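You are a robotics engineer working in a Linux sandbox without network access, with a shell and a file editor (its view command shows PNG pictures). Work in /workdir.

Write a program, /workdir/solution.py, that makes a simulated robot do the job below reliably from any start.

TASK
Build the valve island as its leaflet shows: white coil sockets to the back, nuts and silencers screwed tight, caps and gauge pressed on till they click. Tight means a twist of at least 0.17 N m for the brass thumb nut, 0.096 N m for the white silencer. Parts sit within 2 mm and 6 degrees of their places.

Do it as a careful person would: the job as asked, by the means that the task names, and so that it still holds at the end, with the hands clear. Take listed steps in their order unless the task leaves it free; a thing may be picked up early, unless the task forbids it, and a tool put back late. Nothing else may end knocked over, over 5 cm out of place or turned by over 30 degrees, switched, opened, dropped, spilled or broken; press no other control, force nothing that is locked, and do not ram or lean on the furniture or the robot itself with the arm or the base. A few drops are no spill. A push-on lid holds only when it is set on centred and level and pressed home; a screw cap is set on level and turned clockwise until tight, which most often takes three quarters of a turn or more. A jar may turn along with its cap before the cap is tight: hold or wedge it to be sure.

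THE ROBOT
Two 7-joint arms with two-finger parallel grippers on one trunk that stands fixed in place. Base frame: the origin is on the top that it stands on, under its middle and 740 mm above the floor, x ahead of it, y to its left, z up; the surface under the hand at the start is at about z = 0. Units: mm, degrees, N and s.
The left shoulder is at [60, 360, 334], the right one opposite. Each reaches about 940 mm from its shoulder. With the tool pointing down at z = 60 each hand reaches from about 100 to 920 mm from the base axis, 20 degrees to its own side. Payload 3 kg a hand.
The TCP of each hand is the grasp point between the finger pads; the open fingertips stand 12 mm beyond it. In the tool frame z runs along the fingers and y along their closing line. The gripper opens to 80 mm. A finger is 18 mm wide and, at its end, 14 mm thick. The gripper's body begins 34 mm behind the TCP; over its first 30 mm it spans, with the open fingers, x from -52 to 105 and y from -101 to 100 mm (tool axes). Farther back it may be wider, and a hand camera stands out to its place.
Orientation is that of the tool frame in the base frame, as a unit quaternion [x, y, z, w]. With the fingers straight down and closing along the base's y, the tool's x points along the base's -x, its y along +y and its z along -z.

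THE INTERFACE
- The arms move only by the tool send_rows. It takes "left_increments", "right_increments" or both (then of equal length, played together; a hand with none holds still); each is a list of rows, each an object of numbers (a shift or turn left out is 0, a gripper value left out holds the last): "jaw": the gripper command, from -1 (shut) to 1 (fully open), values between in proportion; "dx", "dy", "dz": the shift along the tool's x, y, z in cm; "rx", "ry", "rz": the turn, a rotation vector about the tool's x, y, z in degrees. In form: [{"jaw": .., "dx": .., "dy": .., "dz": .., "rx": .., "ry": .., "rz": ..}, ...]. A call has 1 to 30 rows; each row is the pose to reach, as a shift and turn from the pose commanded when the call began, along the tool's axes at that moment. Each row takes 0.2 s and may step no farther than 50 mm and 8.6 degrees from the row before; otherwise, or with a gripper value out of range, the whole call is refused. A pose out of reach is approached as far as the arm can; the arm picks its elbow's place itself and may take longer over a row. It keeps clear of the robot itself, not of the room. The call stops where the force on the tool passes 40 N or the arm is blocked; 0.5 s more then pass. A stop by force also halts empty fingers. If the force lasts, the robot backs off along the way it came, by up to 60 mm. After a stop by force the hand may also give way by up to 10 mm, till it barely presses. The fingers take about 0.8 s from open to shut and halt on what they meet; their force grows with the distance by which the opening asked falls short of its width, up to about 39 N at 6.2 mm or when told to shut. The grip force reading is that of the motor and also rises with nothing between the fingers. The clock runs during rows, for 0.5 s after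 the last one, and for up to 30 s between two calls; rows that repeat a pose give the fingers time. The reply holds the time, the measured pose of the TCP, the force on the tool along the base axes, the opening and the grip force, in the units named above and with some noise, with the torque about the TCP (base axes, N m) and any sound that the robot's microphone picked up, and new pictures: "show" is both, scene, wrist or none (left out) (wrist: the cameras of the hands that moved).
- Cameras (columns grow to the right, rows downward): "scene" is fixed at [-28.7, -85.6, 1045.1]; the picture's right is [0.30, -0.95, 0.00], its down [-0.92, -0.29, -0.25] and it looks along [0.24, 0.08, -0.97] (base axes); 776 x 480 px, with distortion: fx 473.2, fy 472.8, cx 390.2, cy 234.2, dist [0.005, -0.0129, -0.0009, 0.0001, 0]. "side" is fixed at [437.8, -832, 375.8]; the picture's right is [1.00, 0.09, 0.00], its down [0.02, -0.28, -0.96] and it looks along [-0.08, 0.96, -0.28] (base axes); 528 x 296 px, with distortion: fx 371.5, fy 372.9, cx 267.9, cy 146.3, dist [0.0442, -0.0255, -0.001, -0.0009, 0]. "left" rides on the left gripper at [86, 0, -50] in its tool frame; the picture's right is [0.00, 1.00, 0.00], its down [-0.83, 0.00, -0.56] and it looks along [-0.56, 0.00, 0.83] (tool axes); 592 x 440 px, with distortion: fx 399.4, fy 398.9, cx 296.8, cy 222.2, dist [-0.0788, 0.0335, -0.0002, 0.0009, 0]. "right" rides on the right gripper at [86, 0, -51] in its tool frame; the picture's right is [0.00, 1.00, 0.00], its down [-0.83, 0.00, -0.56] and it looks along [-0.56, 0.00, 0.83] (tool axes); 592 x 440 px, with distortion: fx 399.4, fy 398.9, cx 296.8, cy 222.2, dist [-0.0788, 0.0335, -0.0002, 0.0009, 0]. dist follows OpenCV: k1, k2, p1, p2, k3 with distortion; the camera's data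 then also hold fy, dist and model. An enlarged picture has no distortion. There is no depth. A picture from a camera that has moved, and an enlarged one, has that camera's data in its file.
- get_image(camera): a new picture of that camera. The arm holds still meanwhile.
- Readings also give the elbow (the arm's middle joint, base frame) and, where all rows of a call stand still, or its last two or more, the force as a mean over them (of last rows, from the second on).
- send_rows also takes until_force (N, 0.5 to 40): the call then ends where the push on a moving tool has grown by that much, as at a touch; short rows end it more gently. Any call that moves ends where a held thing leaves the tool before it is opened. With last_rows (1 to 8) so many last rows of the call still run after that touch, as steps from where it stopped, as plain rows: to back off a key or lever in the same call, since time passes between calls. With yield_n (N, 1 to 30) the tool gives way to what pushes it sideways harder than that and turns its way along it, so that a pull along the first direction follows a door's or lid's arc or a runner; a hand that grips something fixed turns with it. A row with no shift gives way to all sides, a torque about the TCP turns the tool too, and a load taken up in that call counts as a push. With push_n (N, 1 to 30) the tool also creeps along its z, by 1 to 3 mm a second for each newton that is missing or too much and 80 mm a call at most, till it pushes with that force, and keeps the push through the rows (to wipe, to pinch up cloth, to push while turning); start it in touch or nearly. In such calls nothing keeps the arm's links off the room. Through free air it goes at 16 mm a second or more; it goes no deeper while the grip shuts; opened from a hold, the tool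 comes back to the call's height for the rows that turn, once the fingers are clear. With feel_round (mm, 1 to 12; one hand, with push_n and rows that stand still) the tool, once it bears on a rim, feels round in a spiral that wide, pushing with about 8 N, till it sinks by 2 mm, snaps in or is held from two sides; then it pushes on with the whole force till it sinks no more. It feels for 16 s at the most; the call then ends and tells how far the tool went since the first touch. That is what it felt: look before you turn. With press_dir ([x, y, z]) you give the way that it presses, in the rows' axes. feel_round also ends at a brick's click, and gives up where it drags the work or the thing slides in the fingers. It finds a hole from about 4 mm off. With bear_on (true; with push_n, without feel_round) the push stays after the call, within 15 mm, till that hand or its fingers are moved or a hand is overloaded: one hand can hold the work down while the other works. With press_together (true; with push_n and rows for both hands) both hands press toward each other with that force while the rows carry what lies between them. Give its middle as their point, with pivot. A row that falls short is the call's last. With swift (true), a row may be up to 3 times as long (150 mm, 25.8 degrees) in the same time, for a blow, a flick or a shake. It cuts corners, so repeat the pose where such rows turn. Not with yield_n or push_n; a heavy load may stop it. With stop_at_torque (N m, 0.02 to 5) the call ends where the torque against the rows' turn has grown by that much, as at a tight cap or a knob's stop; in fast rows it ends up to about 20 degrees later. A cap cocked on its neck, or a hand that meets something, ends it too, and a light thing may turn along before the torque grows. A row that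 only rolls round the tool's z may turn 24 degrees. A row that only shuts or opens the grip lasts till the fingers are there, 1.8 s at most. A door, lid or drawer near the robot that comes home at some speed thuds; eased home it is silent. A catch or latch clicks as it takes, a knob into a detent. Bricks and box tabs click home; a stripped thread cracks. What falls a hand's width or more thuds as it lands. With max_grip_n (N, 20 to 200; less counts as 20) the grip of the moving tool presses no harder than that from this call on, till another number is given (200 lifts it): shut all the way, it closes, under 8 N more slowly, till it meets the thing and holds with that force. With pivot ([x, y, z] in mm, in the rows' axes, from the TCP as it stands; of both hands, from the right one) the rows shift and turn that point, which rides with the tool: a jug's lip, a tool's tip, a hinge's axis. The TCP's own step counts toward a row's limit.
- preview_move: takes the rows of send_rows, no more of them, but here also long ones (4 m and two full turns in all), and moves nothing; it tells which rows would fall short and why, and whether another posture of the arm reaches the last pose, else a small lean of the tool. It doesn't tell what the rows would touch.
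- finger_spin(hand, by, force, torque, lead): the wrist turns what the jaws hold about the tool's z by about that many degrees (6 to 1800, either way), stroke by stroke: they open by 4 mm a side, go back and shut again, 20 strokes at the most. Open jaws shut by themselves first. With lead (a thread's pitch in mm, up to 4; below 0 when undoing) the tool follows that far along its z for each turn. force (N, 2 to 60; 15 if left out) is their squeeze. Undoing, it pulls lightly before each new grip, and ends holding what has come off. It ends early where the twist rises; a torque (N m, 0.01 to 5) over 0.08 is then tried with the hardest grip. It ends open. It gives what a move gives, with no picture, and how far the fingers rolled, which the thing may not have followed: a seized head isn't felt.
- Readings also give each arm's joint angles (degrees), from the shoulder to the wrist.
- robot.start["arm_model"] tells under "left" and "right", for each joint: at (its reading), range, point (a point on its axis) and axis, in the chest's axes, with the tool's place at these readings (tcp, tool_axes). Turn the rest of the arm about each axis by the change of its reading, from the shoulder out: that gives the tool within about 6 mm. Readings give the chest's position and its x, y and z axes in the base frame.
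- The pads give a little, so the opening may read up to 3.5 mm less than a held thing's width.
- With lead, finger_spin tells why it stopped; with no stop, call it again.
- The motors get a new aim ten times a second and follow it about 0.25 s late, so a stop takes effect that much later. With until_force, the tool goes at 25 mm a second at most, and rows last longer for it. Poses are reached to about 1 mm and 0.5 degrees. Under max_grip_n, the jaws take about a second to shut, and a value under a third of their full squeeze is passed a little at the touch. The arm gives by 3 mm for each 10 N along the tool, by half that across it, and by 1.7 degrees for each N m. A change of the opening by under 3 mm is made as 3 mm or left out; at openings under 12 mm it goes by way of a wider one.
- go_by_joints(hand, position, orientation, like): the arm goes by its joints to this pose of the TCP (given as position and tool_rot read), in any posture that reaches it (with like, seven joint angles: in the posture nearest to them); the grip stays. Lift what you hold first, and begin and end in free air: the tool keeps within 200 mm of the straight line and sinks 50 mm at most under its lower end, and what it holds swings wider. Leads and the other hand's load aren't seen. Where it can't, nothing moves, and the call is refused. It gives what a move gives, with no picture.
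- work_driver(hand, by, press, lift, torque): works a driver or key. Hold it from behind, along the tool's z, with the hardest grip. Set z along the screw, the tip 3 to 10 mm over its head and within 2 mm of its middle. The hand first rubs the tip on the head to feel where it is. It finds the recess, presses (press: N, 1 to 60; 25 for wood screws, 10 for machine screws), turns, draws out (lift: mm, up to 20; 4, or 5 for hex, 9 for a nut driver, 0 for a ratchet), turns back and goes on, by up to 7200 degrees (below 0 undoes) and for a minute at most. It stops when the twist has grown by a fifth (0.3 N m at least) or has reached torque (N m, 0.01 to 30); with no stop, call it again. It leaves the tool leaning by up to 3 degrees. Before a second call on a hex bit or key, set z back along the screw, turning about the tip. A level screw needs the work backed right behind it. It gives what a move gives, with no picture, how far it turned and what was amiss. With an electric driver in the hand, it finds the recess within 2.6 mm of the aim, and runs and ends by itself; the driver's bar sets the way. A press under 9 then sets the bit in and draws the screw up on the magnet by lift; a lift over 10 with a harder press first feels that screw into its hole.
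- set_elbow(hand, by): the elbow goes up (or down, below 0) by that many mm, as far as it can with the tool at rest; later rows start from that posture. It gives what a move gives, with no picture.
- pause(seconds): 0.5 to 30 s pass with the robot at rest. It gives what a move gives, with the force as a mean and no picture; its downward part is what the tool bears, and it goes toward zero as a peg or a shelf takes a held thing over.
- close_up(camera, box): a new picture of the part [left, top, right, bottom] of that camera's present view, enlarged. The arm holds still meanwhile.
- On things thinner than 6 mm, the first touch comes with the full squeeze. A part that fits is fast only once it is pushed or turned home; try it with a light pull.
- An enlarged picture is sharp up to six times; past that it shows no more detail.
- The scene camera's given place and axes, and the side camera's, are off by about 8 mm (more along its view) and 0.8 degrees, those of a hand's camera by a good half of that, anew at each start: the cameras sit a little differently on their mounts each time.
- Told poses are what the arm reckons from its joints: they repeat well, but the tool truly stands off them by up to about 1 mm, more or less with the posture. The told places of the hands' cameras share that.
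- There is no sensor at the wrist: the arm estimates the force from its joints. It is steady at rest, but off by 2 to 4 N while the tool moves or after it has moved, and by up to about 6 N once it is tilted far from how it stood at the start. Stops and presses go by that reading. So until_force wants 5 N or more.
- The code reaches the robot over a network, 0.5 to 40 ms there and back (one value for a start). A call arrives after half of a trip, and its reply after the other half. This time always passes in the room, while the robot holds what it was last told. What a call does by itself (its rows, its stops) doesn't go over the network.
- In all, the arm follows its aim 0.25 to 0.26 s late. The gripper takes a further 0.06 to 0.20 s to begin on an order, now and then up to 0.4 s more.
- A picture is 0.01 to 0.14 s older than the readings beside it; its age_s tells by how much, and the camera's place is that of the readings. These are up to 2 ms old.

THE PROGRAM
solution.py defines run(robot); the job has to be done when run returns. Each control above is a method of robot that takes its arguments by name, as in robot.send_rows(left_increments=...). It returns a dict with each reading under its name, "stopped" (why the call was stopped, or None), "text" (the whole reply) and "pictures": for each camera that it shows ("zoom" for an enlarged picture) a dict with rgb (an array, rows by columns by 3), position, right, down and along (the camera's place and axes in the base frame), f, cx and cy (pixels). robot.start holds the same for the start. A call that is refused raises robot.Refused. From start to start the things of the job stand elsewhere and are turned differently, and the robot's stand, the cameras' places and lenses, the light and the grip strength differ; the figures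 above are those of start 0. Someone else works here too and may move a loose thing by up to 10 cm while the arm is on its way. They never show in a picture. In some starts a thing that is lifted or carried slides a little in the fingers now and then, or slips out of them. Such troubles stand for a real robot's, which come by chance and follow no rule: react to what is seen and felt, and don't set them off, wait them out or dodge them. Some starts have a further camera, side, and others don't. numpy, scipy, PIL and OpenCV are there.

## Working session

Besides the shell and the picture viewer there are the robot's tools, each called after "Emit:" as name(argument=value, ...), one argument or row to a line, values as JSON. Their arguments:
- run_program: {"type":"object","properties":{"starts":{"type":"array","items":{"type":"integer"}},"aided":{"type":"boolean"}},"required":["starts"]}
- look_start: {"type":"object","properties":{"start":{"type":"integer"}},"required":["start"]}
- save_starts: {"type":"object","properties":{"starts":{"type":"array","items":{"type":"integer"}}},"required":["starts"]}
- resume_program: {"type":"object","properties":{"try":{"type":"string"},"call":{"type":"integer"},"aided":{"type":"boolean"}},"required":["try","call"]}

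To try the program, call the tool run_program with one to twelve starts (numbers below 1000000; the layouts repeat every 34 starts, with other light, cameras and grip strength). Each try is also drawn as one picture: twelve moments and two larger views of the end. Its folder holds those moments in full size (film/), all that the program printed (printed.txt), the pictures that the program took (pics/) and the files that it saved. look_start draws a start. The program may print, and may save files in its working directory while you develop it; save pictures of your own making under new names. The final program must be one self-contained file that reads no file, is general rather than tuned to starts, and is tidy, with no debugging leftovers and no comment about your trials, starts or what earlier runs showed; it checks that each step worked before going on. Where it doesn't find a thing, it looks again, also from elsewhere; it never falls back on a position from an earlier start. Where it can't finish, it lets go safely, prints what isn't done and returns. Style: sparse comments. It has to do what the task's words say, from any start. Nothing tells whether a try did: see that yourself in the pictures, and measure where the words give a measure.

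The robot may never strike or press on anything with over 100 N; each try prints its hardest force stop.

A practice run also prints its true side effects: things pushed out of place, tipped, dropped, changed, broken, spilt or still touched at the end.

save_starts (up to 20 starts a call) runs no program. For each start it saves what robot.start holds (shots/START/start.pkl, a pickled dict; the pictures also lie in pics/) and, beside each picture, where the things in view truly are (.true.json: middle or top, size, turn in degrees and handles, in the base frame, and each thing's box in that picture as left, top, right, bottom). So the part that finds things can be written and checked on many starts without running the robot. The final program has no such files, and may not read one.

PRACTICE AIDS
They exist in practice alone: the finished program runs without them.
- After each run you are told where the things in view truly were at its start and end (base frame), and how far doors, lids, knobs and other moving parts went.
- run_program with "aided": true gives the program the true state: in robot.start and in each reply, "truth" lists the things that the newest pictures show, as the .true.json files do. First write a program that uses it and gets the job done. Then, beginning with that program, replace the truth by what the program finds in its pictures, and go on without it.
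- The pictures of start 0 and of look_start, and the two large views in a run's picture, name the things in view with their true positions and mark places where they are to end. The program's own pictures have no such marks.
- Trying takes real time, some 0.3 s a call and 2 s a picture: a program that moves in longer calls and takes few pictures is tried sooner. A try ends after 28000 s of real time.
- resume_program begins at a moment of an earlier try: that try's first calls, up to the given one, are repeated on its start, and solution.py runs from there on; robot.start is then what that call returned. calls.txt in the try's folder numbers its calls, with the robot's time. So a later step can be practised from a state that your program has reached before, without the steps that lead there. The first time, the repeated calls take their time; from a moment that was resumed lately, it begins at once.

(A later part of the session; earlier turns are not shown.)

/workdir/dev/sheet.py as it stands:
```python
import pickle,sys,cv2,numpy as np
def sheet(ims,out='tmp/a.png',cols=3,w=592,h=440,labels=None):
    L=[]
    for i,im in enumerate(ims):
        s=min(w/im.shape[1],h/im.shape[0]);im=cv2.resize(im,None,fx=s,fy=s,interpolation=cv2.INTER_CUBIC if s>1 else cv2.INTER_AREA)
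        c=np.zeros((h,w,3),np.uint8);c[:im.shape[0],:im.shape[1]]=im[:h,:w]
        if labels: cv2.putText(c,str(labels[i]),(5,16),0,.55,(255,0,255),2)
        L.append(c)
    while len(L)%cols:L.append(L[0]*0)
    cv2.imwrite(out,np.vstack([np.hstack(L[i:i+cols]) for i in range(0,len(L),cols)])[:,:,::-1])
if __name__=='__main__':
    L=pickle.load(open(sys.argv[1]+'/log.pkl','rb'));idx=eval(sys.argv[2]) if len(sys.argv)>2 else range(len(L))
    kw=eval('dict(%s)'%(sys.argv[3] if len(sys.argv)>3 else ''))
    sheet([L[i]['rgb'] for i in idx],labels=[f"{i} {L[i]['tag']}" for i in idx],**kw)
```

```bash
cd /workdir; cat src/pb_work.py src/pc_job.py
```

```text
# ---------------------------------------------------------------- handling the parts

PECKS = [(0, 0), (1.3, 0), (-1.3, 0), (0, 1.3), (0, -1.3), (2.6, 0), (-2.6, 0), (3.9, 0), (-3.9, 0)]


class Worker:
    def __init__(self, finder):
        self.finder, self.room, self.rig = finder, finder.room, finder.rig
        self.planner, self.hold, self.source = Planner(self.room), None, None

    def rise(self, hand, least=0.0):
        rig, T = self.rig, self.rig.tool(hand)
        boxes = bounds(rig.opening(hand), self.room.loads[hand])
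        if apply(T, boxes[:, BOX_CORNERS])[..., 2].min() < self.room.table + 125:
            start, high, _ = self.room.way_up(hand, rig.joints(hand), T, boxes, max(least, 3))
            rig.glide(hand, shift(z=3) @ T, start, high)

    def lower(self, hand, *goals, force=TOUCH, step=2.5):
        """Goes gently through the goals; gives how far above the last one the tool was stopped.
        As the force is only an estimate, a touch counts once it has come twice in the same place."""
        height = np.inf
        for _ in range(5):
            stopped = self.rig.glide(hand, *goals, step=step, until_force=force)["stopped"] or ""
            T = self.rig.tool(hand)
            before, height = height, (T - goals[-1])[2, 3]
            if "as was asked" not in stopped or before - height < 0.7 or height < 0.3:
                break
            goals = [goal for goal in goals if goal[2, 3] < T[2, 3]]
        return height

    def feel(self, hand, force):
        """Feels round for the way in, and pushes down with that force."""
        down = -self.rig.tool(hand)[2, :3]
        self.rig.call("send_rows", **{hand + "_increments": [{"dz": 0.0}] * 3}, push_n=force, feel_round=4,
                      press_dir=down.tolist())

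    def peck(self, hand, T, entry, depth, force):
        """Lowers the tool to depth over T, and a little aside as long as the load stays on the rim, at entry.
        Gives the height over T at which it has gone in, or None."""
        axes, heights = turn("z", line_yaw(T[:3, 1]))[:3, :3], []

        def dip(x, y):
            at = shift(*axes @ (x, y, 0)) @ T
            if heights:
                top = max(heights) + 3
                self.rig.glide(hand, shift(z=top - heights[-1]) @ self.rig.tool(hand), shift(z=top) @ at, step=4)
            heights.append(self.lower(hand, shift(z=depth) @ at, force=force, step=1.5) + depth)
            self.check_load(hand)

        for x, y in PECKS:
            dip(x, y)
            if heights[-1] < entry - 1.7 or heights[-1] < max(heights) - 2.5:
                return heights[-1]
            if min(heights) > entry + 5:
                return None
        dip(*PECKS[np.argmin(heights) if np.ptp(heights) > 1.5 else 0])
        return heights[-1] if heights[-1] < max(heights) - 2.5 else None

    def go_over(self, hand, stance, height=45.0):
        """Brings the tool to that height over the stance."""
        above = shift(z=height) @ stance.T
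        self.room.park(other(hand))
        try:
            self.room.travel(hand, stance.q_high, stance.high)
            self.check_load(hand)
            if not self.rig.can_glide(hand, above, stance.T):
                raise Trouble("the arm cannot go down there")
        except Trouble:
            self.check_load(hand)
            self.planner.failed += [(hand, stance.T)] * 2
            raise
        return above

    def grips_load(self, hand):
        return -4.5 < self.rig.opening(hand) - self.hold[2] < 2.5

    def check_load(self, hand):
        load = self.room.loads[hand]
        if load and self.rig.opening(hand) < 2.5:
            part, self.room.loads[hand] = load[0], None
            part.T = self.rig.tool(hand) @ load[1]
            self.finder.lost.append(part)
            raise Trouble(f"the {part.name} slipped out of the fingers")

    def grip(self, plan):
        rig, room, hand, part, stance = self.rig, self.room, plan.hand, plan.part, plan.pick
        self.hold, before = plan.hold, part.T
        rig.jaws(hand, stance.opening)
        rig.glide(hand, self.go_over(hand, stance) @ shift(z=-30))
        self.finder.confirm(rig.look(hand), part)
        T = part.T @ inv(before) @ stance.T
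        if KINDS[part.name].period == ROUND and abs(before[2, 2]) > 0.97:
            T = shift(*(part.T - before)[:3, 3]) @ stance.T
        self.planner.need = 0.0
        fresh = self.planner.clearance(T, plan.hold[2], 1.0)
        try:
            if fresh is None:
                raise Trouble(f"no room for the fingers at the {part.name}")
            if fresh.opening != stance.opening:
                rig.jaws(hand, fresh.opening)
            if self.lower(hand, shift(z=40) @ fresh.T, fresh.T) > 2:
                raise Trouble(f"the hand met something at the {part.name}")
            rig.jaws(hand, 0)
            if not self.grips_load(hand):
                rig.jaws(hand, max(fresh.opening, rig.opening(hand) + 6))
                raise Trouble(f"the {part.name} was not gripped")
        except Trouble:
            self.planner.failed.append((hand, T))
            raise
        held = inv(rig.tool(hand)) @ part.T
        held[1, 3] -= apply(held, plan.hold[0])[1]
        room.loads[hand], self.source = (part, held), copy.copy(stance)
        self.source.T, self.source.opening = rig.tool(hand), fresh.opening
        room.replace([part], [])

    def aim(self, hand, berth, goal):
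        """Looks at load and berth together; gives the tool's pose with the load at goal, and a stance for it
        unless the load has shifted too far in the fingers."""
        part, before = self.room.loads[hand]
        view = self.rig.look(hand)
        held, _ = self.finder.in_hand(view, part, before, self.hold)
        self.room.loads[hand] = (part, held)
        T = self.finder.drift(view, berth, [(part.shape, view.tool @ held)]) @ goal @ inv(held)
        for self.planner.need in (0.9, -0.8) if alike(inv(held), inv(before), 9, 12) else ():
            if stance := self.planner.clearance(goal @ inv(held), self.hold[2], berth.drop + 1):
                return T, stance
        return T, None

    def descend(self, hand, stance, height=0.0):
        """Brings the load to that height over the stance, the last part of the way by feel."""
        self.rig.glide(hand, self.go_over(hand, stance, max(45, height + 30)))
        self.lower(hand, shift(z=height) @ stance.T, step=5)
        self.check_load(hand)

    def unload(self, hand, T):
        """From now on the load counts as a thing that lies at T."""
        part = self.room.loads[hand][0]
        part.T, self.room.loads[hand] = T, None
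        self.room.replace([], [part])

    def withdraw(self, hand, opening):
        self.rig.jaws(hand, opening)
        above = shift(z=45) @ self.rig.tool(hand)
        self.rig.glide(hand, above, above @ shift(z=-30), step=12)

    def set_down(self, hand, stance, T):
        self.descend(hand, stance)
        self.unload(hand, T)
        self.withdraw(hand, stance.opening)

    def put_plan(self, hand, berth):
        self.rise(hand, 45)
        self.check_load(hand)
        return self.planner.put_held(hand, self.room.loads[hand][1], self.hold[2], berth)

    def insert(self, hand, berth):
        """Brings the load into the berth; gives its pose at home, the tool's pose with it there, and the stance."""
        for _ in range(3):
            goal, planned = self.put_plan(hand, berth)
            self.descend(hand, planned, berth.entry + 12 - planned.lift)
            T, stance = self.aim(hand, berth, goal)
            if stance:
                self.lower(hand, shift(z=berth.entry + 3) @ T)
                if berth.seat(self, hand, T, stance):
                    return goal, shift(*(self.rig.tool(hand) - T)[:2, 3]) @ T, stance
                self.planner.failed.append((hand, T))
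        raise Trouble(f"the {berth.name} does not go in")

    def verify(self, hand, part, berth):
        """Makes sure by eye that the part sits at home."""
        seen = self.finder.at_berth(self.rig.look(hand), part, berth)
        if seen.score < 0.25:
            self.rise(hand)
            if view := self.finder.close_look(part.centre):
                seen = self.finder.at_berth(view, part, berth)
            if seen.score < 0.25 and not part.attached:
                self.finder.lose(part)
                raise Trouble(f"the {part.name} did not stay in its place")
        off = untwist(inv(part.T) @ seen.T)
        off[2], off[5] = max(off[2], 0), off[5] * (KINDS[part.name].period != ROUND)
        if self.finder.convincing(seen) and (np.linalg.norm(off[:3]) > 1.9 or np.linalg.norm(off[3:]) > 5):
            part.doubts += 1
            if part.doubts < 3:
                part.T = shift(z=off[2]) @ part.T if part.attached else seen.T
                self.room.update()
                raise Trouble(f"the {part.name} is not home")
            print(f"The {part.name} may not be quite home.")
        return off, seen.score

    def move(self, plan):
        hand, part, berth = plan.hand, plan.part, plan.berth
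        self.grip(plan)
        if plan.place is plan.pick:
            goal, stance = pose(berth.T[:3, 3], part.T[:3, :3]), self.source
            T = shift(z=(goal - part.T)[2, 3]) @ stance.T
        elif berth.base is None:
            goal, stance = self.put_plan(hand, berth)
            self.set_down(hand, stance, berth.settled(goal))
            return
        else:
            goal, T, stance = self.insert(hand, berth)
        self.unload(hand, goal)
        part.steady = True
        try:
            berth.fasten(self, hand, part, T, stance)
        finally:
            self.withdraw(hand, stance.opening)
        self.verify(hand, part, berth)

    def put_back(self, hand):
        """Sets the load down where it was taken, or failing that on a free spot, or on whatever is under it."""
        part, held = self.room.loads[hand]
        rests = [None] if alike(self.source.T @ held, part.T, 3, 5) else []
        rests += [Rest(part.name, spot, round(tilt_of(part.T))) for spot in self.planner.free_spots(part)[:3]]
        for rest in rests:
            try:
                self.rise(hand, 45)
                goal, stance = self.put_plan(hand, rest) if rest else (part.T, self.source)
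                self.set_down(hand, stance, rest.settled(goal) if rest else goal)
            except Trouble as trouble:
                print(f"Putting the {part.name} down: {trouble}")
            if self.room.loads[hand] is None:
                return
        T = self.rig.tool(hand)
        self.lower(hand, shift(z=self.room.table - T[2, 3]) @ T, force=6)
        self.unload(hand, self.rig.tool(hand) @ held)
        self.finder.lose(part)
        self.withdraw(hand, self.hold[2] + 12)

    def clear_hands(self):
        for hand in HANDS:
            if self.room.loads[hand]:
                self.put_back(hand)
            self.rise(hand)

    def fit_part(self, berth):
        """Gets a part of the berth's kind home in it, in as many moves and tries as that takes."""
        for _ in range(14):
            try:
                self.clear_hands()
                self.finder.find_lost()
                parts = self.room.named(berth.name)
                parts = ([t for t in parts if t.attached and berth.has(t)] or [t for t in parts if t.loose]
                         or [self.finder.search(berth.name)])
                if parts[0] is None:
                    print(f"No {berth.name} was found.")
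                    return False
                plan = self.planner.next_move(parts, berth)
                if plan is None:
                    print(f"The hands cannot get at the {berth.name}.")
                    return False
                self.move(plan)
                if plan.berth is berth:
                    plan.part.fitted = True
                    return True
            except Trouble as trouble:
                print(f"{berth.name}: {trouble}")
        return False


# ---------------------------------------------------------------- the job

class PressFit(Berth):
    fastened = True

    def seat(self, worker, hand, T, stance):
        worker.rig.sounds.clear()
        return worker.peck(hand, T, self.entry, -4, 6) is not None

    def fasten(self, worker, hand, part, T, stance):
        """Presses till it clicks: first in the grip, then with the shut fingers on its top."""
        rig = worker.rig

        def press(*forces):
            for force in (*forces, None):
                if any(word in sound for sound in rig.sounds for word in ("snap", "click")):
                    rig.sounds.clear()
                    return True
                if force:
                    rig.glide(hand, shift(z=-20) @ rig.tool(hand), step=1.2, until_force=force)
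            return False

        part.attached = press(22, 34, 34)
        if not part.attached:
            rig.jaws(hand, stance.opening)
            top = apply(self.T, part.shape.corners)[:, 2].max()
            above = pose((*self.T[:2, 3], top + 34), rig.tool(hand)[:3, :3])
            rig.glide(hand, pose((*T[:2, 3], top + 34), above[:3, :3]), above, step=10)
            rig.jaws(hand, 0)
            worker.lower(hand, shift(z=-24) @ above, force=6)
            part.attached = press(36)
            rig.glide(hand, above, step=10)
        if not part.attached:
            raise Trouble(f"the {self.name} did not click")


class Thread(Berth):
    """The part drops in as far as loose over its place before the thread takes. It is turned by stroke degrees
    at a time, in a grip of that squeeze."""

    fastened, pitch = True, 1.0

    def __init__(self, name, T, base, entry, loose, stroke, squeeze, torque):
        super().__init__(name, T, base, entry, 0.0, min(stroke, 90))
        self.loose, self.stroke, self.squeeze, self.torque = loose, stroke, squeeze, torque

    def seat(self, worker, hand, T, stance):
        return worker.peck(hand, T, self.entry, 0, 6) is not None

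    def spin(self, rig, hand, T, by):
        """Turns the part; gives how far, and whether the twist was reached."""
        start = rig.tool(hand)
        reply = rig.call("finger_spin", hand=hand, by=by, force=self.squeeze, torque=self.torque, lead=self.pitch)
        if reply["stopped"] and "twist" not in reply["stopped"]:
            raise Trouble(f"the {self.name} could not be turned ({reply['stopped']})")
        end = rig.tool(hand)
        rig.glide(hand, pose((*T[:2, 3], max(end[2, 3], T[2, 3])), (start if by <= self.sweep else end)[:3, :3]))
        return reply["fingers rolled"], bool(reply["stopped"])

    def fasten(self, worker, hand, part, T, stance):
        """Turns till the twist is there twice running."""
        part.attached, turned, was_tight = True, 0.0, False
        while turned < 360 * (self.loose / self.pitch + 3):
            rolled, tight = self.spin(worker.rig, hand, T, 60 if was_tight else self.stroke)
            if tight and was_tight:
                return
            turned, was_tight = turned + max(rolled, 30), tight
        raise Trouble(f"the {self.name} does not get tight")


class FirstNut(Thread):
    """Stops just clear of the bar: tightened alone, the nut would tip the bar up over the nearest valve."""

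    def fasten(self, worker, hand, part, T, stance):
        rig, bar = worker.rig, None

        def at(height, u=0.0):
            return pose(T[:3, 3] + height * UP + u * self.T[:3, 0], rig.tool(hand)[:3, :3])

        def touch(u):
            rig.glide(hand, at(32, u), step=12)
            height = worker.lower(hand, at(-6, u), force=6, step=1.5)
            rig.glide(hand, at(32, u), step=12)
            return height

        gap = 0.0 if part.attached else min((rig.tool(hand) - T)[2, 3], self.loose + 0.5) - 1.5
        part.attached = True
        for _ in range(5):
            by = 360 * (gap - 0.5) / self.pitch
            while by > 30:
                rolled, tight = self.spin(rig, hand, T, min(by, self.stroke))
                by = 0 if tight else by - max(rolled, 30)
            rig.jaws(hand, stance.opening)
            rig.glide(hand, at(32), step=12)
            rig.jaws(hand, 0)
            bar = touch(54) if bar is None else bar
            gap = touch(0) - bar - part.shape.corners[:, 2].max()
            if gap < 1.1:
                return
            rig.jaws(hand, stance.opening)
            worker.lower(hand, at(gap), step=5)
        raise Trouble("the nut does not go down its stud")


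def leaflet_steps(room):
    island, base = room.island, room.named("manifold")[0]

    def at(u, v, z):
        return island @ shift(u, v, z), base

    valves = dict(zip(("blue valve", "red valve", "block", "green valve"), STATIONS))
    stems = [u for name, u in valves.items() if name != "block"]
    steps = [Berth("seal", *at(u, 0, 0), entry=12, drop=7) for u in STATIONS]
    # The block has no stem to take it by, so it goes in while its neighbours' stems are not yet in the way.
    steps += [Berth(name, *at(valves[name], 0, 5), entry=7) for name in sorted(valves, key="block".__ne__)]
    steps += [Berth("bar", *at(0, STUDS[0][1], 37), entry=18.5, drop=3)]
    steps += [kind("nut", *at(*STUDS[side], 45), entry=10.5, loose=6.5, stroke=540, squeeze=40, torque=0.24)
              for kind, side in ((FirstNut, 0), (Thread, 1), (Thread, 0))]
    steps += [Berth("coil", *at(u, STEM_BACK, 37), entry=37, drop=3) for u in stems]
    steps += [PressFit("cap", *at(u, STEM_BACK, 65), entry=9, drop=0) for u in stems]
    steps += [Thread("silencer", *at(*port, 0), entry=8, loose=4, stroke=60, squeeze=25, torque=0.135)
              for port in EXHAUSTS]
    return steps + [PressFit("gauge", *at(*GAUGE_PORT, -10), entry=10, drop=0)]


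def run(robot):
    room = Room(Rig(robot))
    survey = Survey(room)
    worker, steps = Worker(Finder(survey)), None
    try:
        survey.explore()
        worker.finder.take_stock()
        steps = leaflet_steps(room)
        while steps and worker.fit_part(steps[0]):
            steps.pop(0)
    except Trouble as trouble:
        print(f"Stopped: {trouble}")
    try:
        worker.clear_hands()
        for hand in HANDS:
            room.park(hand)
    except Trouble as trouble:
        print(f"The hands could not be parked: {trouble}")
    if steps is None or steps:
        print("Not done:", "everything" if steps is None else ", ".join(step.name for step in steps))
```

View /workdir/tmp/a.png

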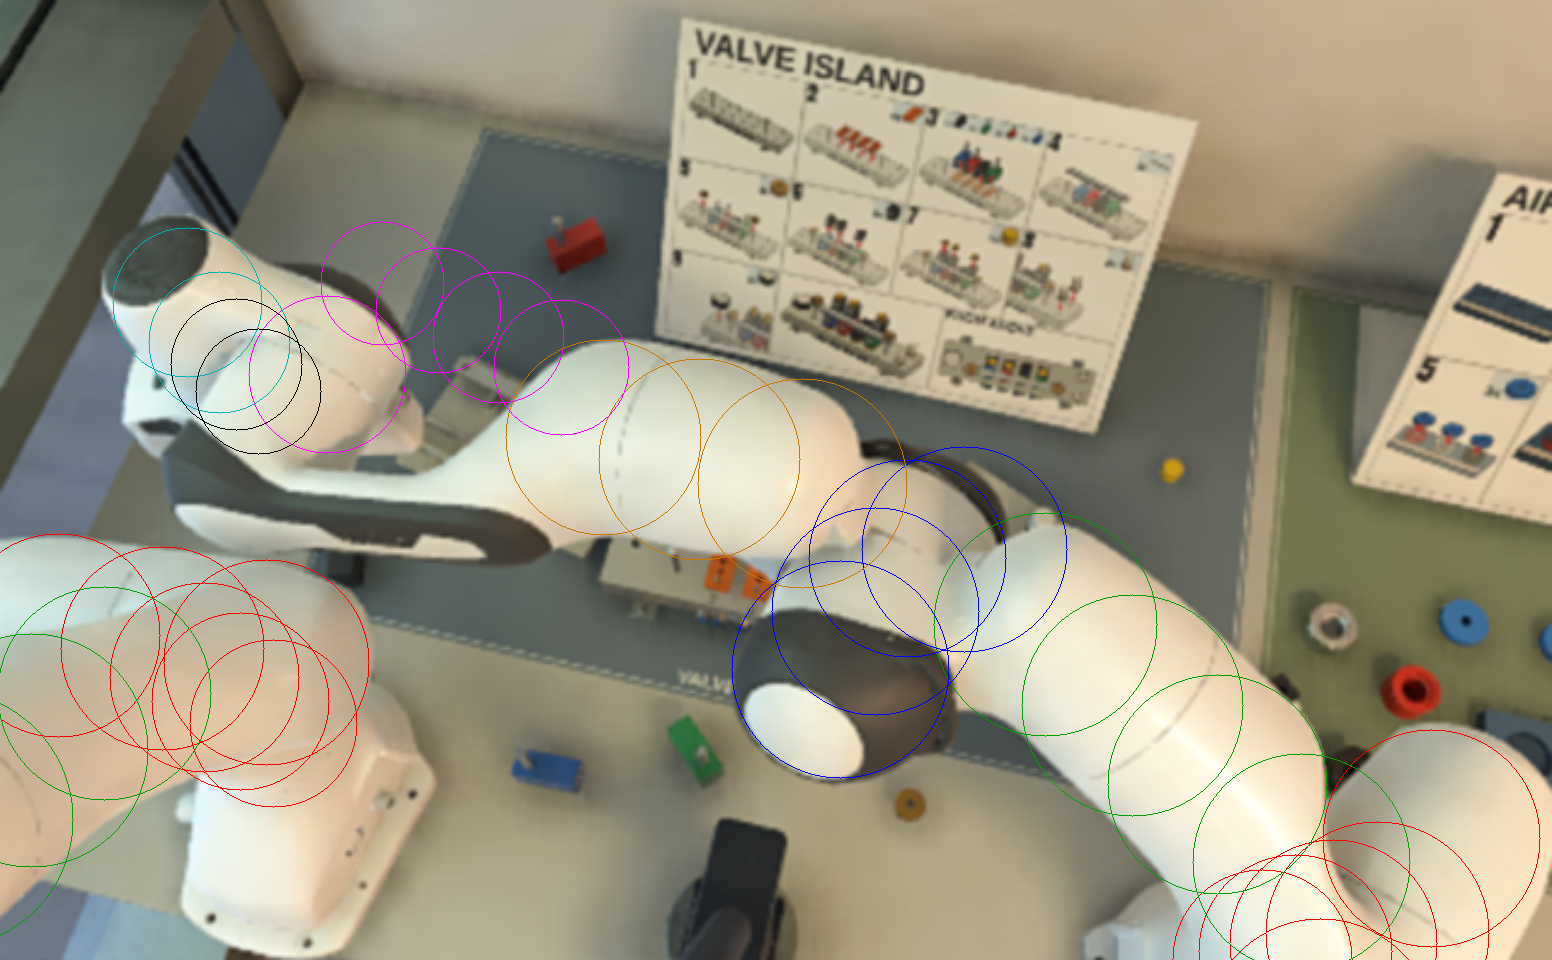

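```bash
cd /workdir; cat dev/t59.py; cat dev/lib.py | head -120; cat dev/ed.py
```

```text
from lib import *
def over(run,film,n):
    C=calls(run);rig=Rig(Replay(run));v=View(loaded(C[0][2])['pictures']['scene'],Camera());im=cv2.imread(film)[:,:,::-1];im=cv2.resize(im[2:398],(1552,960)).copy();r=C[n][2]
    for h in HANDS:
        a=rig.arms[h];b=a.balls(np.array(r[h+'_joint angles']))[0]
        for p,R,l in zip(b,a.radii,a.link_of):
            if l<6 or R>40: cv2.circle(im,tuple((2*v.project(p)).astype(int).tolist()),int(2*R*v.focal[0]/apply(v.back,p)[2]),[(255,0,0),(0,160,0),(0,0,255),(200,120,0),(255,0,255),(0,180,180),(0,0,0)][l],1)
    return im
save('a',[over('010_start35','/workdir/runs/010_start35/film/04_276s.png',159)],1)
import os;os.environ['OMP_NUM_THREADS']=os.environ['OPENBLAS_NUM_THREADS']='1'
import sys,pickle,json,time,glob
sys.path.insert(0,'/workdir/dev')
for _f in sorted(glob.glob('/workdir/src/p*.py')): exec(compile(open(_f).read(),_f,'exec'))
from sheet import sheet
np.set_printoptions(precision=2,suppress=True,linewidth=200)
def start(s): return pickle.load(open(f'/workdir/shots/{s}/start.pkl','rb'))
def things(s):
    seen={}
    for f in glob.glob(f'/workdir/shots/{s}/pics/*.true.json'):
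        for t in json.load(open(f))['things']: seen[(t['name'],tuple(t['centre']))]=t
    return list(seen.values())
def arms(s=0):
    d=start(s);c=pose(d['chest position'],np.array(d['chest axes']).T)
    return {h:Arm(d['arm_model'][h],c) for h in HANDS}
def views_of(run,cams=None):
    cams=cams or {}
    out=[]
    for p in pickle.load(open(f'/workdir/runs/{run}/log.pkl','rb')):
        v=View(p,cams.setdefault(p['cam'],Camera()));v.p=p;out.append(v)
    return out
def overlay(view,items,z=4,pad=12,others=(),box=None):
    O=[Outline(view,s,T,[*others,*[x for x in items if x[1] is not T]]) for s,T in items]
    uv=np.vstack([o.uv for o in O]+[np.zeros((0,2))])
    if box is None:
        if len(uv)==0: return view.rgb
        lo=np.maximum(uv.min(0)-pad,0).astype(int);hi=np.minimum(uv.max(0)+pad,(view.width,view.height)).astype(int)
    else: lo,hi=np.maximum(np.array(box[:2]),0).astype(int),np.array(box[2:]).astype(int)
    im=cv2.resize(view.rgb[lo[1]:hi[1],lo[0]:hi[0]],None,fx=z,fy=z,interpolation=cv2.INTER_CUBIC)
    for p in uv: cv2.circle(im,tuple((((p-lo+.5)*z-.5)*8).astype(int).tolist()),int(8*max(1,z/4)),(255,0,255),-1,cv2.LINE_AA,3)
    return im
def calls(run):
    out=[]
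    with open(f'/workdir/runs/{run}/calls.pkl','rb') as f:
        while True:
            try: out.append(pickle.load(f))
            except Exception: break
    files=sorted(glob.glob(f'/workdir/runs/{run}/pics/*.png'));used={}
    for name,args,reply,dt in out:
        for cam,p in reply.get('pictures',{}).items():
            mine=[x for x in files if x.endswith(f'_{cam}.png')]
            k=used.get(cam,0)
            while k<len(mine) and np.abs(np.array(json.load(open(mine[k][:-3]+'json'))['position'] if json.load(open(mine[k][:-3]+'json')).get('position') else p['position'])-p['position']).max()>.2: k+=1
            if k<len(mine): p['file']=mine[k]
            used[cam]=k+1
    return out
def loaded(reply):
    r=dict(reply)
    if 'pictures' in r: r['pictures']={c:{**p,'rgb':cv2.imread(p['file'])[:,:,::-1].copy()} for c,p in r['pictures'].items() if 'file' in p}
    return r
class Replay:
    """Feeds the logged replies back, whatever is asked, as long as the controls match."""
    class Refused(Exception): pass
    def __init__(s,run): s.log=calls(run);s.start=loaded(s.log[0][2]);s.i=0
    def __getattr__(s,name):
        def f(**k):
            s.i+=1
            if s.i>=len(s.log) or s.log[s.i][0]!=name: raise EOFError(f'replay differs at {s.i}: {name}')
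            if 'refused' in s.log[s.i][2]: raise s.Refused(s.log[s.i][2]['refused'])
            return loaded(s.log[s.i][2])
        return f
def run_views(run,upto=10**9):
    """The rig and the hand views of a run, without replaying its logic."""
    R=Replay(run);rig=Rig(R);vs=[]
    for i,(name,args,reply,dt) in enumerate(R.log[1:upto],1):
        if name=='get_image' and args['camera'] in HANDS and 'refused' not in reply:
            R.i=i-1;v=rig.look(args['camera']);v.call=i;v.hand=args['camera'];v.opening=rig.opening(v.hand);v.q=rig.joints(v.hand);vs.append(v)
        elif name!='get_image': rig.state.update({k:x for k,x in reply.items() if k!='pictures'})
    return rig,vs
def surveyed(run,upto=10**9):
    """A Survey as it stands after the cameras are settled, from a run's pictures."""
    import os
    rig,vs=run_views(run,upto);room=Room(rig);sv=Survey(room);f=f'/workdir/runs/{run}/sight.pkl'
    if os.path.exists(f): Ts=pickle.load(open(f,'rb'))
    else: Ts=[sight_manifold(v) for v in vs];pickle.dump(Ts,open(f,'wb'))
    sv.views=vs;sv.sightings=[(v,T) for v,T in zip(vs,Ts) if T is not None]
    T=shift(*np.median([T[:2,3] for v,T in sv.sightings],0),28)@turn('z',-90)
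    room.things=[Thing('manifold',T),Thing('fittings',T)];sv.set_island(T);sv.settle_cameras()
    return sv
def states(d):
    out=[]
    with open(d+'/states.pkl','rb') as f:
        while True:
            try: out.append(pickle.load(f))
            except Exception: return out
def restore(room,st):
    def th(name,T,score,fitted,solids):
        shape=None
        if solids: shape=Shape([Solid([(c[c[:,2]==z,:2],z) for z in np.unique(c[:,2])]) for c in solids],(),3.)
        t=Thing(name,T,score,shape);t.fitted=fitted;return t
    room.island=st['island'];room.table=room.island[2,3]-DECK;room.things=[th(*t) for t in st['things']];room.update()
    room.loads={h:l and (th(*l[0]),l[1]) for h,l in st['loads'].items()}
    for h,(fix,mat,err,*more) in st['cams'].items():
        c=room.rig.cameras[h];c.fix,c.mat,c.arm.errors=fix,mat,np.r_[err,0,0,0][:10]
        if more: c.mount,c.offset=more
class Past:
    """A logged run: at(n) gives the room as it stood at picture call n, with that view."""
    def __init__(s,run):
        s.R=Replay(run);s.S=states(f'/workdir/runs/{run}');s.rig=Rig(s.R);s.room=Room(s.rig);s.sv=Survey(s.room);s.F=Finder(s.sv)
        s.pics=[i for i,c in enumerate(s.R.log) if c[0]=='get_image']
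    def at(s,n):
        s.rig.state=dict(s.R.start)
        for name,args,reply,dt in s.R.log[1:n+1]: s.rig.state.update({k:x for k,x in reply.items() if k!='pictures'})
        st=[x for x in s.S if x['n']<n or (x['n']==n and x['tag']=='step')];restore(s.room,st[-1])
        if s.R.log[n][0]=='get_image':
            s.R.i=n-1;h=s.R.log[n][1]['camera'];v=Rig.look(s.rig,h);v.hand=h;v.call=n;return v
def save(name,ims,cols=3,w=None):
    H=max(i.shape[0] for i in ims);W=max(i.shape[1] for i in ims);rows=-(-len(ims)//cols)
    out=np.zeros((rows*H,cols*W,3),np.uint8)
    for k,i in enumerate(ims): out[k//cols*H:k//cols*H+i.shape[0],k%cols*W:k%cols*W+i.shape[1]]=i
    if w and out.shape[1]>w: out=cv2.resize(out,None,fx=w/out.shape[1],fy=w/out.shape[1],interpolation=cv2.INTER_AREA)
    cv2.imwrite(f'/workdir/tmp/{name}.png',out[:,:,::-1])
def marked(view,shape,T,others=(),size=330,r=None):
    """Crop with edge points, green where borne out."""
    o=Outline(view,shape,T,others,3.);c=view.project(apply(T,shape.middle));r=r or int(shape.radius*view.focal[0]/np.linalg.norm(view.eye-apply(T,shape.middle)))+8;z=size/(2*r)
    M=np.float32([[z,0,(r-c[0])*z],[0,z,(r-c[1])*z]]);im=cv2.warpAffine(view.rgb,M,(size,size),flags=cv2.INTER_CUBIC)
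    if o.count:
        off,m=o.peaks(1.5);g=np.exp(-.5*off**2)*np.minimum(m/.6,1)
        for p,x in zip(o.uv,g): cv2.circle(im,tuple(((M@np.r_[p,1])*8).astype(int).tolist()),10,(int(255*(1-x)),int(255*x),0),-1,cv2.LINE_AA,3)
    cv2.putText(im,'%.2f f%.2f'%(rate([view],shape,T,others),tone_fill(view,shape,T,others)),(3,16),0,.55,(255,255,0),1)
def sub(p,a,b,n=1):
    p=p if '/' in p else [f for f in __import__('glob').glob('/workdir/src/p*.py') if f.split('/')[-1].startswith(p)][0]
    s=open(p).read();assert s.count(a)>=1,(p,a);open(p,'w').write(s.replace(a,b) if n==0 else s.replace(a,b,n))
def between(p,a,b,new):
    p=p if '/' in p else [f for f in __import__('glob').glob('/workdir/src/p*.py') if f.split('/')[-1].startswith(p)][0]
    s=open(p).read();i=s.index(a);j=s.index(b,i+1) if b else len(s);open(p,'w').write(s[:i]+new+s[j:])
```

```bash
cd /workdir; cat src/p8_survey.py src/p9_finder.py
```

```text
# ---------------------------------------------------------------- looking about

def calibrate(sightings, island):
    """The island's pose, the hand cameras' true mounts and the joint errors, from views of the manifold."""
    cameras, data = list(dict.fromkeys(view.camera for view, _ in sightings)), []
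    for view, T in sightings:
        view.locate(view.told)
        o = Outline(view, SHAPES["manifold"], T, (), 3.0)
        offset, merit = o.peaks(1.0)
        good = (merit > 0.55) & (abs(offset) < 1.0) & (o.own[:, 2] > -0.1)
        weight = np.sqrt(o.weight[good] / o.weight[good].sum()) * np.linalg.norm(view.eye - T[:3, 3]) / view.focal[0]
        data.append((view, o.own[good], o.normal[good], (o.uv + offset[:, None] * o.normal)[good], weight))
    prior = np.r_[[30, 30, 1, 0.05, 0.05, 5], np.tile([6, 6, 10] + [0.6] * 3 + [0.07] * 7 + [0.7] * 3, len(cameras))]

    def misses(x):
        for camera, own in zip(cameras, x[6:].reshape(-1, 16)):
            camera.fix, camera.arm.errors = twist(own[:6]), own[6:]
        T, out = island @ twist(x[:6]), []
        for view, own, normal, seen, weight in data:
            view.locate()
            out.append(weight * ((view.project(apply(T, own)) - seen) * normal).sum(1))
        return out

    x = least_squares(lambda x: np.concatenate([0.06 * x / prior, *misses(x)]), np.zeros(len(prior))).x
    return island @ twist(x[:6]), [np.linalg.norm(miss) for miss in misses(x)]


def sight_manifold(view):
    """The manifold's pose as this view has it; the port pattern alone leaves station, row and scale open."""
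    spots = []
    for rise in (0, -10, 10, -20, 20, -30, 30):
        spots.append(spot_manifold(view, DECK + rise))
        score, G = max(spots, key=lambda s: s[0])
        if score > 0.62:
            break
    if score < 0.4:
        return None
    shape, ray, found = SHAPES["manifold"], view.eye - G[:3, 3], []
    spreads = max(1.0, view.focal[0] / np.linalg.norm(ray)) * np.array([3, 2, 1.5, 1, 0.7])
    for u, rise, v in itertools.product((0, -34, 34), (0, -8, 8), (0, -9, 9)):
        T = shift(*(rise * ray / ray[2])) @ G @ shift(u, v)
        T = fit([view], shape, T, free=(9, 9, 9, 1, 1, 5), spreads=spreads)
        found.append((Outline(view, shape, T).agreement(), T))
        if found[-1][0] > 0.8:
            break
    agreement, T = max(found, key=lambda f: f[0])
    return T if agreement > 0.45 else None


class Survey:
    """Finds the island, learns the hand cameras on it, and finds the things round it."""

    def __init__(self, room):
        self.room, self.rig = room, room.rig
        self.views, self.sightings, self.outlooks, self.scene_spot = [], [], None, None

    def set_island(self, T):
        room = self.room
        room.island, room.table = T, T[2, 3] - DECK
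        for thing in room.things:
            if thing.name in ("manifold", "fittings"):
                thing.T = T
        room.update()

    def locate_island(self):
        room, rig = self.room, self.rig
        scene = View(rig.state["pictures"]["scene"], Camera())
        T = sight_manifold(scene)
        if T is not None:
            self.scene_spot = scene.on_level(scene.project(T[:3, 3]), DECK)[0]
        for hand, y in (("left", 300), ("right", -100), ("left", 100), ("left", 520), ("right", -350)):
            if T is None:
                room.reach(hand, rig.gaze(hand, np.array([280, y, 0.0]), 0, 480, 0))
                T = sight_manifold(rig.look(hand))
        if T is None:
            raise Trouble("the manifold was not found")
        T = shift(*T[:2, 3], DECK) @ turn("z", yaw_of(T))
        # Until the leaflets are found, the whole back of the bench counts as taken up by them.
        room.things = [Thing("manifold", T), Thing("fittings", T)]
        room.things += [Thing("leaflet", T @ shift(u, 150, -DECK)) for u in (-220, 200, 620)]
        self.set_island(T)

    def learn_camera(self, hand):
        room, rig = self.room, self.rig

        def posture(yaw, distance, slant):
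            T = rig.gaze(hand, room.island[:3, 3], yaw, distance, slant)
            q, cost = room.postures(hand, T, 10)
            if len(q) and cost[0] < 9 and min(room.hand_gaps(T, 80)) > 20:
                return q[0, 6], T
            return None

        shots = []
        for distance, slant, picks in ((200, 34, (0, 0.5, 1)), (250, 0, (0.25, 0.75)), (230, 50, (0.5,))):
            options = [p for yaw in range(0, 360, 15) if (p := posture(yaw, distance, slant))]
            options.sort(key=lambda p: p[0])
            shots += [options[round(f * (len(options) - 1))] for f in picks if options]
        for _, T in sorted(shots, key=lambda p: p[0]):
            try:
                room.reach(hand, T)
            except Trouble:
                continue
            self.add(rig.look(hand))
        if sum(view.camera is rig.cameras[hand] for view, _ in self.sightings) < 3:
            raise Trouble(f"the {hand} camera could not be set up on the manifold")

    def add(self, view):
        self.views.append(view)
        if view.inside(view.project(self.room.island[:3, 3]), 30) and (T := sight_manifold(view)) is not None:
            self.sightings.append((view, T))

    def settle_cameras(self):
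        for hand in HANDS:
            self.rig.learn_mount(hand)
        middle = np.median([T[:3, 3] for _, T in self.sightings], axis=0)
        sightings = [(view, T) for view, T in self.sightings if np.linalg.norm(T[:3, 3] - middle) < 45]
        while True:
            if min(sum(view.camera is c for view, _ in sightings) for c in self.rig.cameras.values()) < 3:
                raise Trouble("the views of the manifold do not agree")
            T, misses = calibrate(sightings, self.room.island)
            if max(misses) < 1.0:
                break
            sightings.pop(np.argmax(misses))
        self.set_island(T)
        for view in self.views:
            view.locate()
        mat = apply(T, [[u, v, -DECK] for u in range(-380, 380, 10) for v in range(-100, 160, 10)])
        for camera in self.rig.cameras.values():
            seen = []
            for view in self.views:
                if view.camera is camera:
                    uv = view.project(mat)
                    seen += list(view.sample(view.smooth, uv)[self.visible(view, mat)])
                    view.cache.clear()
            camera.mat = np.log(np.median(seen, axis=0) + 8)

    def visible(self, view, points):
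        seen = view.inside(view.project(points), 22)
        seen[seen] = ~view.hidden(points[seen], posed(t for t in self.room.things if t.name == "manifold"))
        return seen

    def plan_outlooks(self):
        """Poses from which a hand's camera overlooks a part of the bench, and the spots that each shows."""
        room, rig = self.room, self.rig
        spots = apply(room.island, [[u, v, 15 - DECK] for u in range(-600, 561, 20) for v in range(-340, 341, 20)])
        local = apply(inv(room.island), spots)
        self.spots = spots[(spots[:, 0] > -60) & ((local[:, 1] < 230) | (abs(abs(local[:, 0]) - 330) < 130))]
        self.outlooks = []
        for hand in HANDS:
            for u in (-430, -220, 0, 220, 400):
                for v, yaw in [(v, yaw) for v in (-190, -40, 120) for yaw in range(0, 360, 45)]:
                    T = rig.gaze(hand, apply(room.island, (u, v, -DECK)), yaw, 440, 5)
                    q, cost = room.postures(hand, T, 15)
                    if len(q) and cost[0] < 7 and min(room.hand_gaps(T, 80)) > 24:
                        view = copy.copy(rig.lenses[hand])
                        view.locate(T @ rig.cameras[hand].mount)
                        view.screens = rig.screens(hand, T, 80, {**room.parking, hand: q[0]})
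                        self.outlooks.append((hand, T, q[0], self.visible(view, self.spots)))

    def next_view(self, wanted, hands=HANDS):
        """Takes the picture that shows most of the wanted spots, and wants these less from then on."""
        rig = self.rig
        gains = [(wanted @ shown) * (hand in hands) * (1 - np.abs(q - rig.joints(hand)).max() / 1500)
                 for hand, _, q, shown in self.outlooks]
        for i in np.argsort(gains)[::-1][:6]:
            hand, T, q, shown = self.outlooks[i]
            try:
                view = self.look_from(hand, q, T)
            except Trouble:
                continue
            wanted[shown] *= 0.2
            return view
        raise Trouble("no place to look from")

    def look_from(self, hand, q, T):
        self.room.park(other(hand))
        self.room.travel(hand, q, T)
        if self.rig.opening(hand) < 75:
            self.rig.jaws(hand, 80)
        return self.rig.look(hand)

    def overview(self):
        """The scene camera's picture with both arms parked, roughly set right on the manifold."""
        for hand in HANDS:
            self.room.park(hand, 1)
        picture = self.rig.call("get_image", camera="scene")["pictures"]["scene"]
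        view = View(picture, Camera(), screens=[self.rig.bulk(self.room.parking)])
        if self.scene_spot is not None:
            view.locate(shift(*(self.room.island[:3, 3] - self.scene_spot)[:2]) @ view.frame)
        return view

    def explore(self):
        self.locate_island()
        self.plan_outlooks()
        wanted = np.ones(len(self.spots))
        for hand, side in zip(HANDS, (1, -1)):
            self.learn_camera(hand)
            mine = wanted * (side * self.spots[:, 1] > -60)
            for _ in range(5):
                if max(mine @ shown for h, _, _, shown in self.outlooks if h == hand) < 60:
                    break
                self.add(self.next_view(mine, [hand]))
                wanted[self.visible(self.views[-1], self.spots)] *= 0.2
        self.settle_cameras()


# ---------------------------------------------------------------- keeping track of the parts

class Finder:
    def __init__(self, survey):
        self.survey, self.room, self.rig = survey, survey.room, survey.rig
        self.lost, self.before = [], None

    def on_bench(self, points):
        local = apply(inv(self.room.island), points)
        clear = (points[:, 0] > -110) & (local[:, 1] < WALL) & (abs(local[:, 0]) < 600)
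        for x, y, radius in [(0, 0, 50)] + [(*arm.shoulder[:2], 92) for arm in self.rig.arms.values()]:
            clear &= np.hypot(np.maximum(points[:, 0] - x, 0), points[:, 1] - y) > radius
        return clear

    def missing(self, name):
        held = [load[0] for load in self.room.loads.values() if load]
        return KINDS[name].count - sum(t.name == name for t in self.room.things + held)

    def supports(self, name, fallen):
        """The levels that a part may lie on, each with the thing that gives it."""
        room = self.room
        out = [(room.table, None)]
        if name in ("seal", "bar"):
            out = [(room.table + RAILS, None)] + out * fallen
        if fallen and name != "holder":
            for support, height in (("manifold", 0), ("rack", 5), ("holder", 15)):
                out += [(t.T[2, 3] + height, t) for t in room.named(support)]
        return out

    def spot(self, views, name, fallen=False, near=None, radius=1e4):
        """What may be further parts of that name in these views, the best first."""
        room, found = self.room, []
        known = [t for t in room.things if t.name != "strangers" and not (t.name == "rack" and name == "bar")]
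        for level, support in self.supports(name, fallen):
            def where(points):
                keep = self.on_bench(points)
                if near is not None:
                    keep &= np.linalg.norm((points - near)[:, :2], axis=1) < radius
                if support:
                    keep &= support.shape.depth(apply(inv(support.T), points * (1, 1, 0) + (level - 2) * UP)) < 10
                return keep

            if KINDS[name].patches:
                found += candidates(views, name, known, level, where, fallen, max(1, self.missing(name)))
            else:
                found += find_drilled(views, name, known, level, where)
        for holder in room.named("holder") if name in IN_HOLDER else ():
            for x in (-60.3, 0, 60.3):
                there = Thing(name, holder.T @ shift(x, 0, 15) @ IN_HOLDER[name])
                found.append(self.refit(views, there, (1, 1, 0.5 if name == "silencer" else 4, 0.01, 0.01, 30)))
        found = [t for t in found if not any(overlap(t, k) for k in room.named(name))]
        return sorted(found, key=lambda t: -t.score)

    def refit(self, views, thing, free=ON_TABLE, slack=2.0, aside=None):
        """The thing as the best of these views have it, if it is within about slack of where it was."""
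        others, best = posed(self.room.others(thing, aside)), Thing(thing.name, thing.T, 0.0)
        top = thing.centre + UP * (apply(thing.T, thing.shape.corners)[:, 2].max() - thing.centre[2])
        views = best_views(views, top, others) if len(views) > 1 else views
        spins = (0, 20, 40) if thing.name == "silencer" and tilt_of(thing.T) < 30 else (0,)
        for spin in spins if views else ():
            scale = max(1.0, views[0].focal[0] / np.linalg.norm(views[0].eye - top))
            T = fit(views, thing.shape, thing.T @ turn("z", spin), others, free,
                    spreads=np.geomspace(slack * scale, 1, 5))
            best = max(best, Thing(thing.name, T, rate(views, thing.shape, T, others)), key=lambda t: t.score)
        return best

    def accept(self, thing):
        room = self.room
        room.replace([], [thing])
        if thing.name == "bar" and abs(thing.T[2, 3] - room.table - RAILS) < 1:
            back = thing.T @ turn("z", 0 if thing.T[:3, 1] @ room.island[:3, 1] > 0 else 180)
            room.replace(room.named("rack"), [Thing("rack", back @ shift(0, -72, -RAILS))])

    def convincing(self, thing):
        return thing.score > (0.5 if "black" in KINDS[thing.name].patches else LIKELY)

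    def take_stock(self):
        room, views = self.room, self.survey.views
        room.replace(room.named("leaflet"), [find_leaflet(views, room.island, (-380, -100)),
                                             find_leaflet(views, room.island, (440, 520))])
        doubts = {}
        for name in KINDS:
            for thing in self.spot(views, name):
                if self.missing(name) and not any(overlap(thing, t) for t in room.named(name)):
                    if self.convincing(thing):
                        self.accept(thing)
                    else:
                        doubts.setdefault(name, thing.centre)
        for name in KINDS:
            while self.missing(name) and self.search(name, doubts.pop(name, None), fallen=False):
                pass
        room.slots = [seal.T for seal in room.named("seal")]
        room.replace([], find_strangers(views, room.island, room.things))
        self.before = self.survey.overview(), posed(room.things)

    def close_look(self, point, earlier=()):
        """A near view of that point, from a hand that has an easy way to it and from another side than earlier."""
        room, rig, options = self.room, self.rig, []
        for hand, yaw, slant in itertools.product(HANDS, range(0, 360, 30), (10, 30)):
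            T = rig.gaze(hand, point, yaw, 240, slant)
            q, cost = room.postures(hand, T, 10)
            eye = (T @ rig.cameras[hand].mount)[:3, 3]
            if len(q) and min(room.hand_gaps(T, 80)) > 20:
                blocked = any(t.shape.hides(apply(inv(t.T), [point + 15 * UP]), apply(inv(t.T), eye))[0]
                              for t in room.things if np.linalg.norm(t.centre - point) > 10)
                again = any(unit(view.eye - point) @ unit(eye - point) > 0.8 for view in earlier)
                way = np.abs(q[0] - rig.joints(hand)).max() / 40
                options.append((cost[0] + 10 * blocked + 10 * again + way, hand, T, q[0]))
        for _, hand, T, q in sorted(options, key=lambda o: o[0])[:4]:
            try:
                return self.survey.look_from(hand, q, T)
            except Trouble:
                continue
        return None

    def changes(self):
        """Places where the scene camera shows a change since the stocktaking that no known move explains."""
        (old, then), new, now = self.before, self.survey.overview(), posed(self.room.things)
        change = np.log(new.smooth + 8) - np.log(old.smooth + 8)
        change = np.linalg.norm(change - np.median(change, axis=(0, 1)), axis=2) > 0.3
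        rows, cols = np.nonzero(cv2.morphologyEx(np.uint8(change), cv2.MORPH_OPEN, np.ones((3, 3))))
        pixels, out = np.c_[cols, rows], []
        moved = [apply(T, shape.cloud) for first, second in ((then, now), (now, then)) for shape, T in first
                 if not any(s is shape and alike(T, S, 4, 180) for s, S in second)]
        if len(pixels):
            points = new.on_level(pixels, self.room.table + 12)
            apart = cKDTree(new.project(np.vstack(moved + [[0, 0, 0]]))).query(pixels)[0]
            keep = self.on_bench(points) & (apart > 4) & ~new.hidden(points)
            points = points[keep]
            while len(points) > 5 and len(out) < 4:
                out.append(points[np.argmax(cKDTree(points).query_ball_point(points, 15, return_length=True))])
                points = points[np.linalg.norm(points - out[-1], axis=1) > 80]
        return out

    def leads(self, name, near, fallen):
        """Places where a part of that name may be: near, then where something has changed, then by wide views."""
        spots, views = self.survey.spots, []
        wanted = np.ones(len(spots))
        if near is None:
            for view in self.survey.views:
                wanted[self.survey.visible(view, spots)] *= 0.6
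        else:
            yield np.r_[near[:2], self.room.table + 15]
            wanted += 60 * np.exp(-0.5 * (np.linalg.norm(spots - near, axis=1) / 70) ** 2)
        if self.before:
            yield from self.changes()
        for _ in range(8):
            views.append(self.survey.next_view(wanted))
            hints = [t for lying in {False, fallen} for t in self.spot(views[-2:], name, lying) if t.score > 0.33]
            yield from (t.centre for t in sorted(hints, key=lambda t: -t.score)[:2])

    def inspect(self, name, point, fallen):
        """The part of that name that lies near that point; in doubt it is looked at from a second side."""
        views, radius = [], 110
        for _ in range(2):
            if (view := self.close_look(point, views)) is None:
                break
            views.append(view)
            self.refresh(view, point)
            found = self.spot(views, name, fallen, point, radius)
            if not found or found[0].score < 0.25:
                break
            best = found[0]
            if len(views) > 1 and best.score < SURE and fallen:
                leaning = self.refit(views, best, (5, 5, 5, 10, 10, 10), 3.0)
                best = leaning if leaning.score > best.score + 0.1 else best
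            if best.score > 0.68 or (len(views) > 1 and self.convincing(best)):
                return best
            point, radius = best.centre, 45
        return None

    def search(self, name, near=None, fallen=True):
        """Looks about until a further part of that name is found."""
        tried = []
        try:
            for point in self.leads(name, near, fallen):
                if all(np.linalg.norm(point - p) > 20 for p in tried):
                    tried.append(point)
                    if found := self.inspect(name, point, fallen):
                        self.accept(found)
                        return found
        except Trouble as trouble:
            print(f"Looking for the {name}: {trouble}")
        return None

    def lose(self, thing):
        self.room.replace([thing], [])
        self.lost.append(thing)

    def refresh(self, view, point, but=None):
        """Brings the loose things round that point up to date from a near view; those not there are lost."""
        room = self.room
        for thing in room.others(but):
            if thing.loose and np.linalg.norm(thing.centre - point) < 130 \
                    and Outline(view, thing.shape, thing.T, posed(room.others(thing))).share > 0.7:
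                seen = self.refit([view], thing, slack=3.0)
                if self.convincing(seen):
                    thing.T, thing.score = seen.T, seen.score
                elif seen.score < 0.15 and not thing.steady:
                    self.lose(thing)
        room.update()

    def confirm(self, view, part):
        """Makes sure from a near view that the part and its neighbours are where they are thought to be."""
        seen = self.refit([view], part, slack=3.0)
        if self.convincing(seen) or (seen.score > 0.33 and alike(seen.T, part.T, 2.5, 5)):
            part.T, part.score = seen.T, seen.score
        elif part.steady or part.attached:
            part.steady = False
        else:
            self.lose(part)
        self.refresh(view, part.centre, part)
        if self.lost:
            raise Trouble(f"the {self.lost[0].name} is not where it was")

    def find_lost(self):
        while self.lost:
            self.lost.sort(key=lambda t: t.name != "holder")
            thing = self.lost.pop(0)
            if self.missing(thing.name) and (found := self.search(thing.name, thing.centre)):
                found.steady = np.linalg.norm(found.centre - thing.centre) < 3

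    def in_hand(self, view, part, held, hold):
        """The pose of the load in the tool's axes as this view has it, and how well that is borne out."""
        shape, T, others = part.shape, view.tool @ held, posed(self.room.things)
        axes = turn("z", line_yaw(view.tool[:3, 1]))[:3, :3]
        spin = 4 if hold[1] is None and KINDS[part.name].period != ROUND else 0.3
        grip, about = pose(apply(T, hold[0]), axes), shift(*hold[0])

        def slide(pitch, angle, drop, step, blur):
            start = grip @ turn("y", pitch) @ inv(grip) @ T @ about @ turn("z", angle) @ inv(about)
            return best_slide(view, shape, start, np.arange(-drop, 7, step)[:, None] * UP, blur, others)

        def settle(start, *free):
            found = fit([view], shape, start, others, free, axes, (5, 4, 3, 2, 1.5, 1), pivot=hold[0])
            risen = max(apply(found, hold[0])[2] - grip[2, 3], 0)
            return rate([view], shape, found, others) - 0.02 * risen, found

        (score, best), margin = settle(T, 0.5, 0.3, 0.3, 0.3, 0.8, spin), 0.06
        for pitch in (0, -7, 7, -16, 16):
            slid = settle(slide(pitch, 0, 10, 0.4, 0.5)[1], 2, 0.3, 2, 1.5, 3, max(spin, 1.5))
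            if slid[0] > max(score + margin, 0.5):
                (score, best), margin = slid, 0.02
            if score > 0.7:
                break
        for others in (others, []) if score < 0.3 else ():
            starts = [slide(pitch, angle, 32, 1.0, 1.5) for pitch in (0, -12, 12, -25, 25)
                      for angle in (range(0, 360, 10) if spin > 1 else [0])]
            for _, start in sorted(starts, key=lambda s: -s[0])[:6]:
                slid = settle(start, 3, 0.3, 3, 1.5, 6, 6)
                if slid[0] > max(score + 0.05, 0.38):
                    score, best = slid
        return (inv(view.tool) @ best if score > 0.3 else held), score

    def drift(self, view, berth, load=()):
        """What takes the berth from where it is thought to be to where this view has it."""
        base = berth.base
        group = [t for t in self.room.things if t.fitted and base.name == "manifold"]
        others = posed(self.room.others(base, *group)) + list(load)
        free = (1, 1, 0.25, 0.03, 0.03, 0.25) if base.name == "manifold" else (3, 3, 0.25, 0.03, 0.03, 2)
        T = fit([view], base.shape, base.T, others, free, spreads=(4, 3, 2, 1.5, 1), riders=posed(group))
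        return T @ inv(base.T)

    def at_berth(self, view, part, berth):
        """The part that was set on the berth, as this view has it."""
        drift = self.drift(view, berth, [(part.shape, part.T)])
        home, spin = drift @ part.T, 0.01 if KINDS[part.name].period == ROUND and part.name != "silencer" else 5
        _, high = best_slide(view, part.shape, home, np.arange(0, berth.entry + 1, 0.4)[:, None] * UP, 0.5,
                             posed(self.room.others(part)))
        seen, raised = (self.refit([view], Thing(part.name, T), (0.5, 0.5, 2, 2, 2, spin), aside=part)
                        for T in (home, high))
        seen = raised if raised.score > seen.score + 0.1 else seen
        return Thing(part.name, inv(drift) @ seen.T, seen.score)
```

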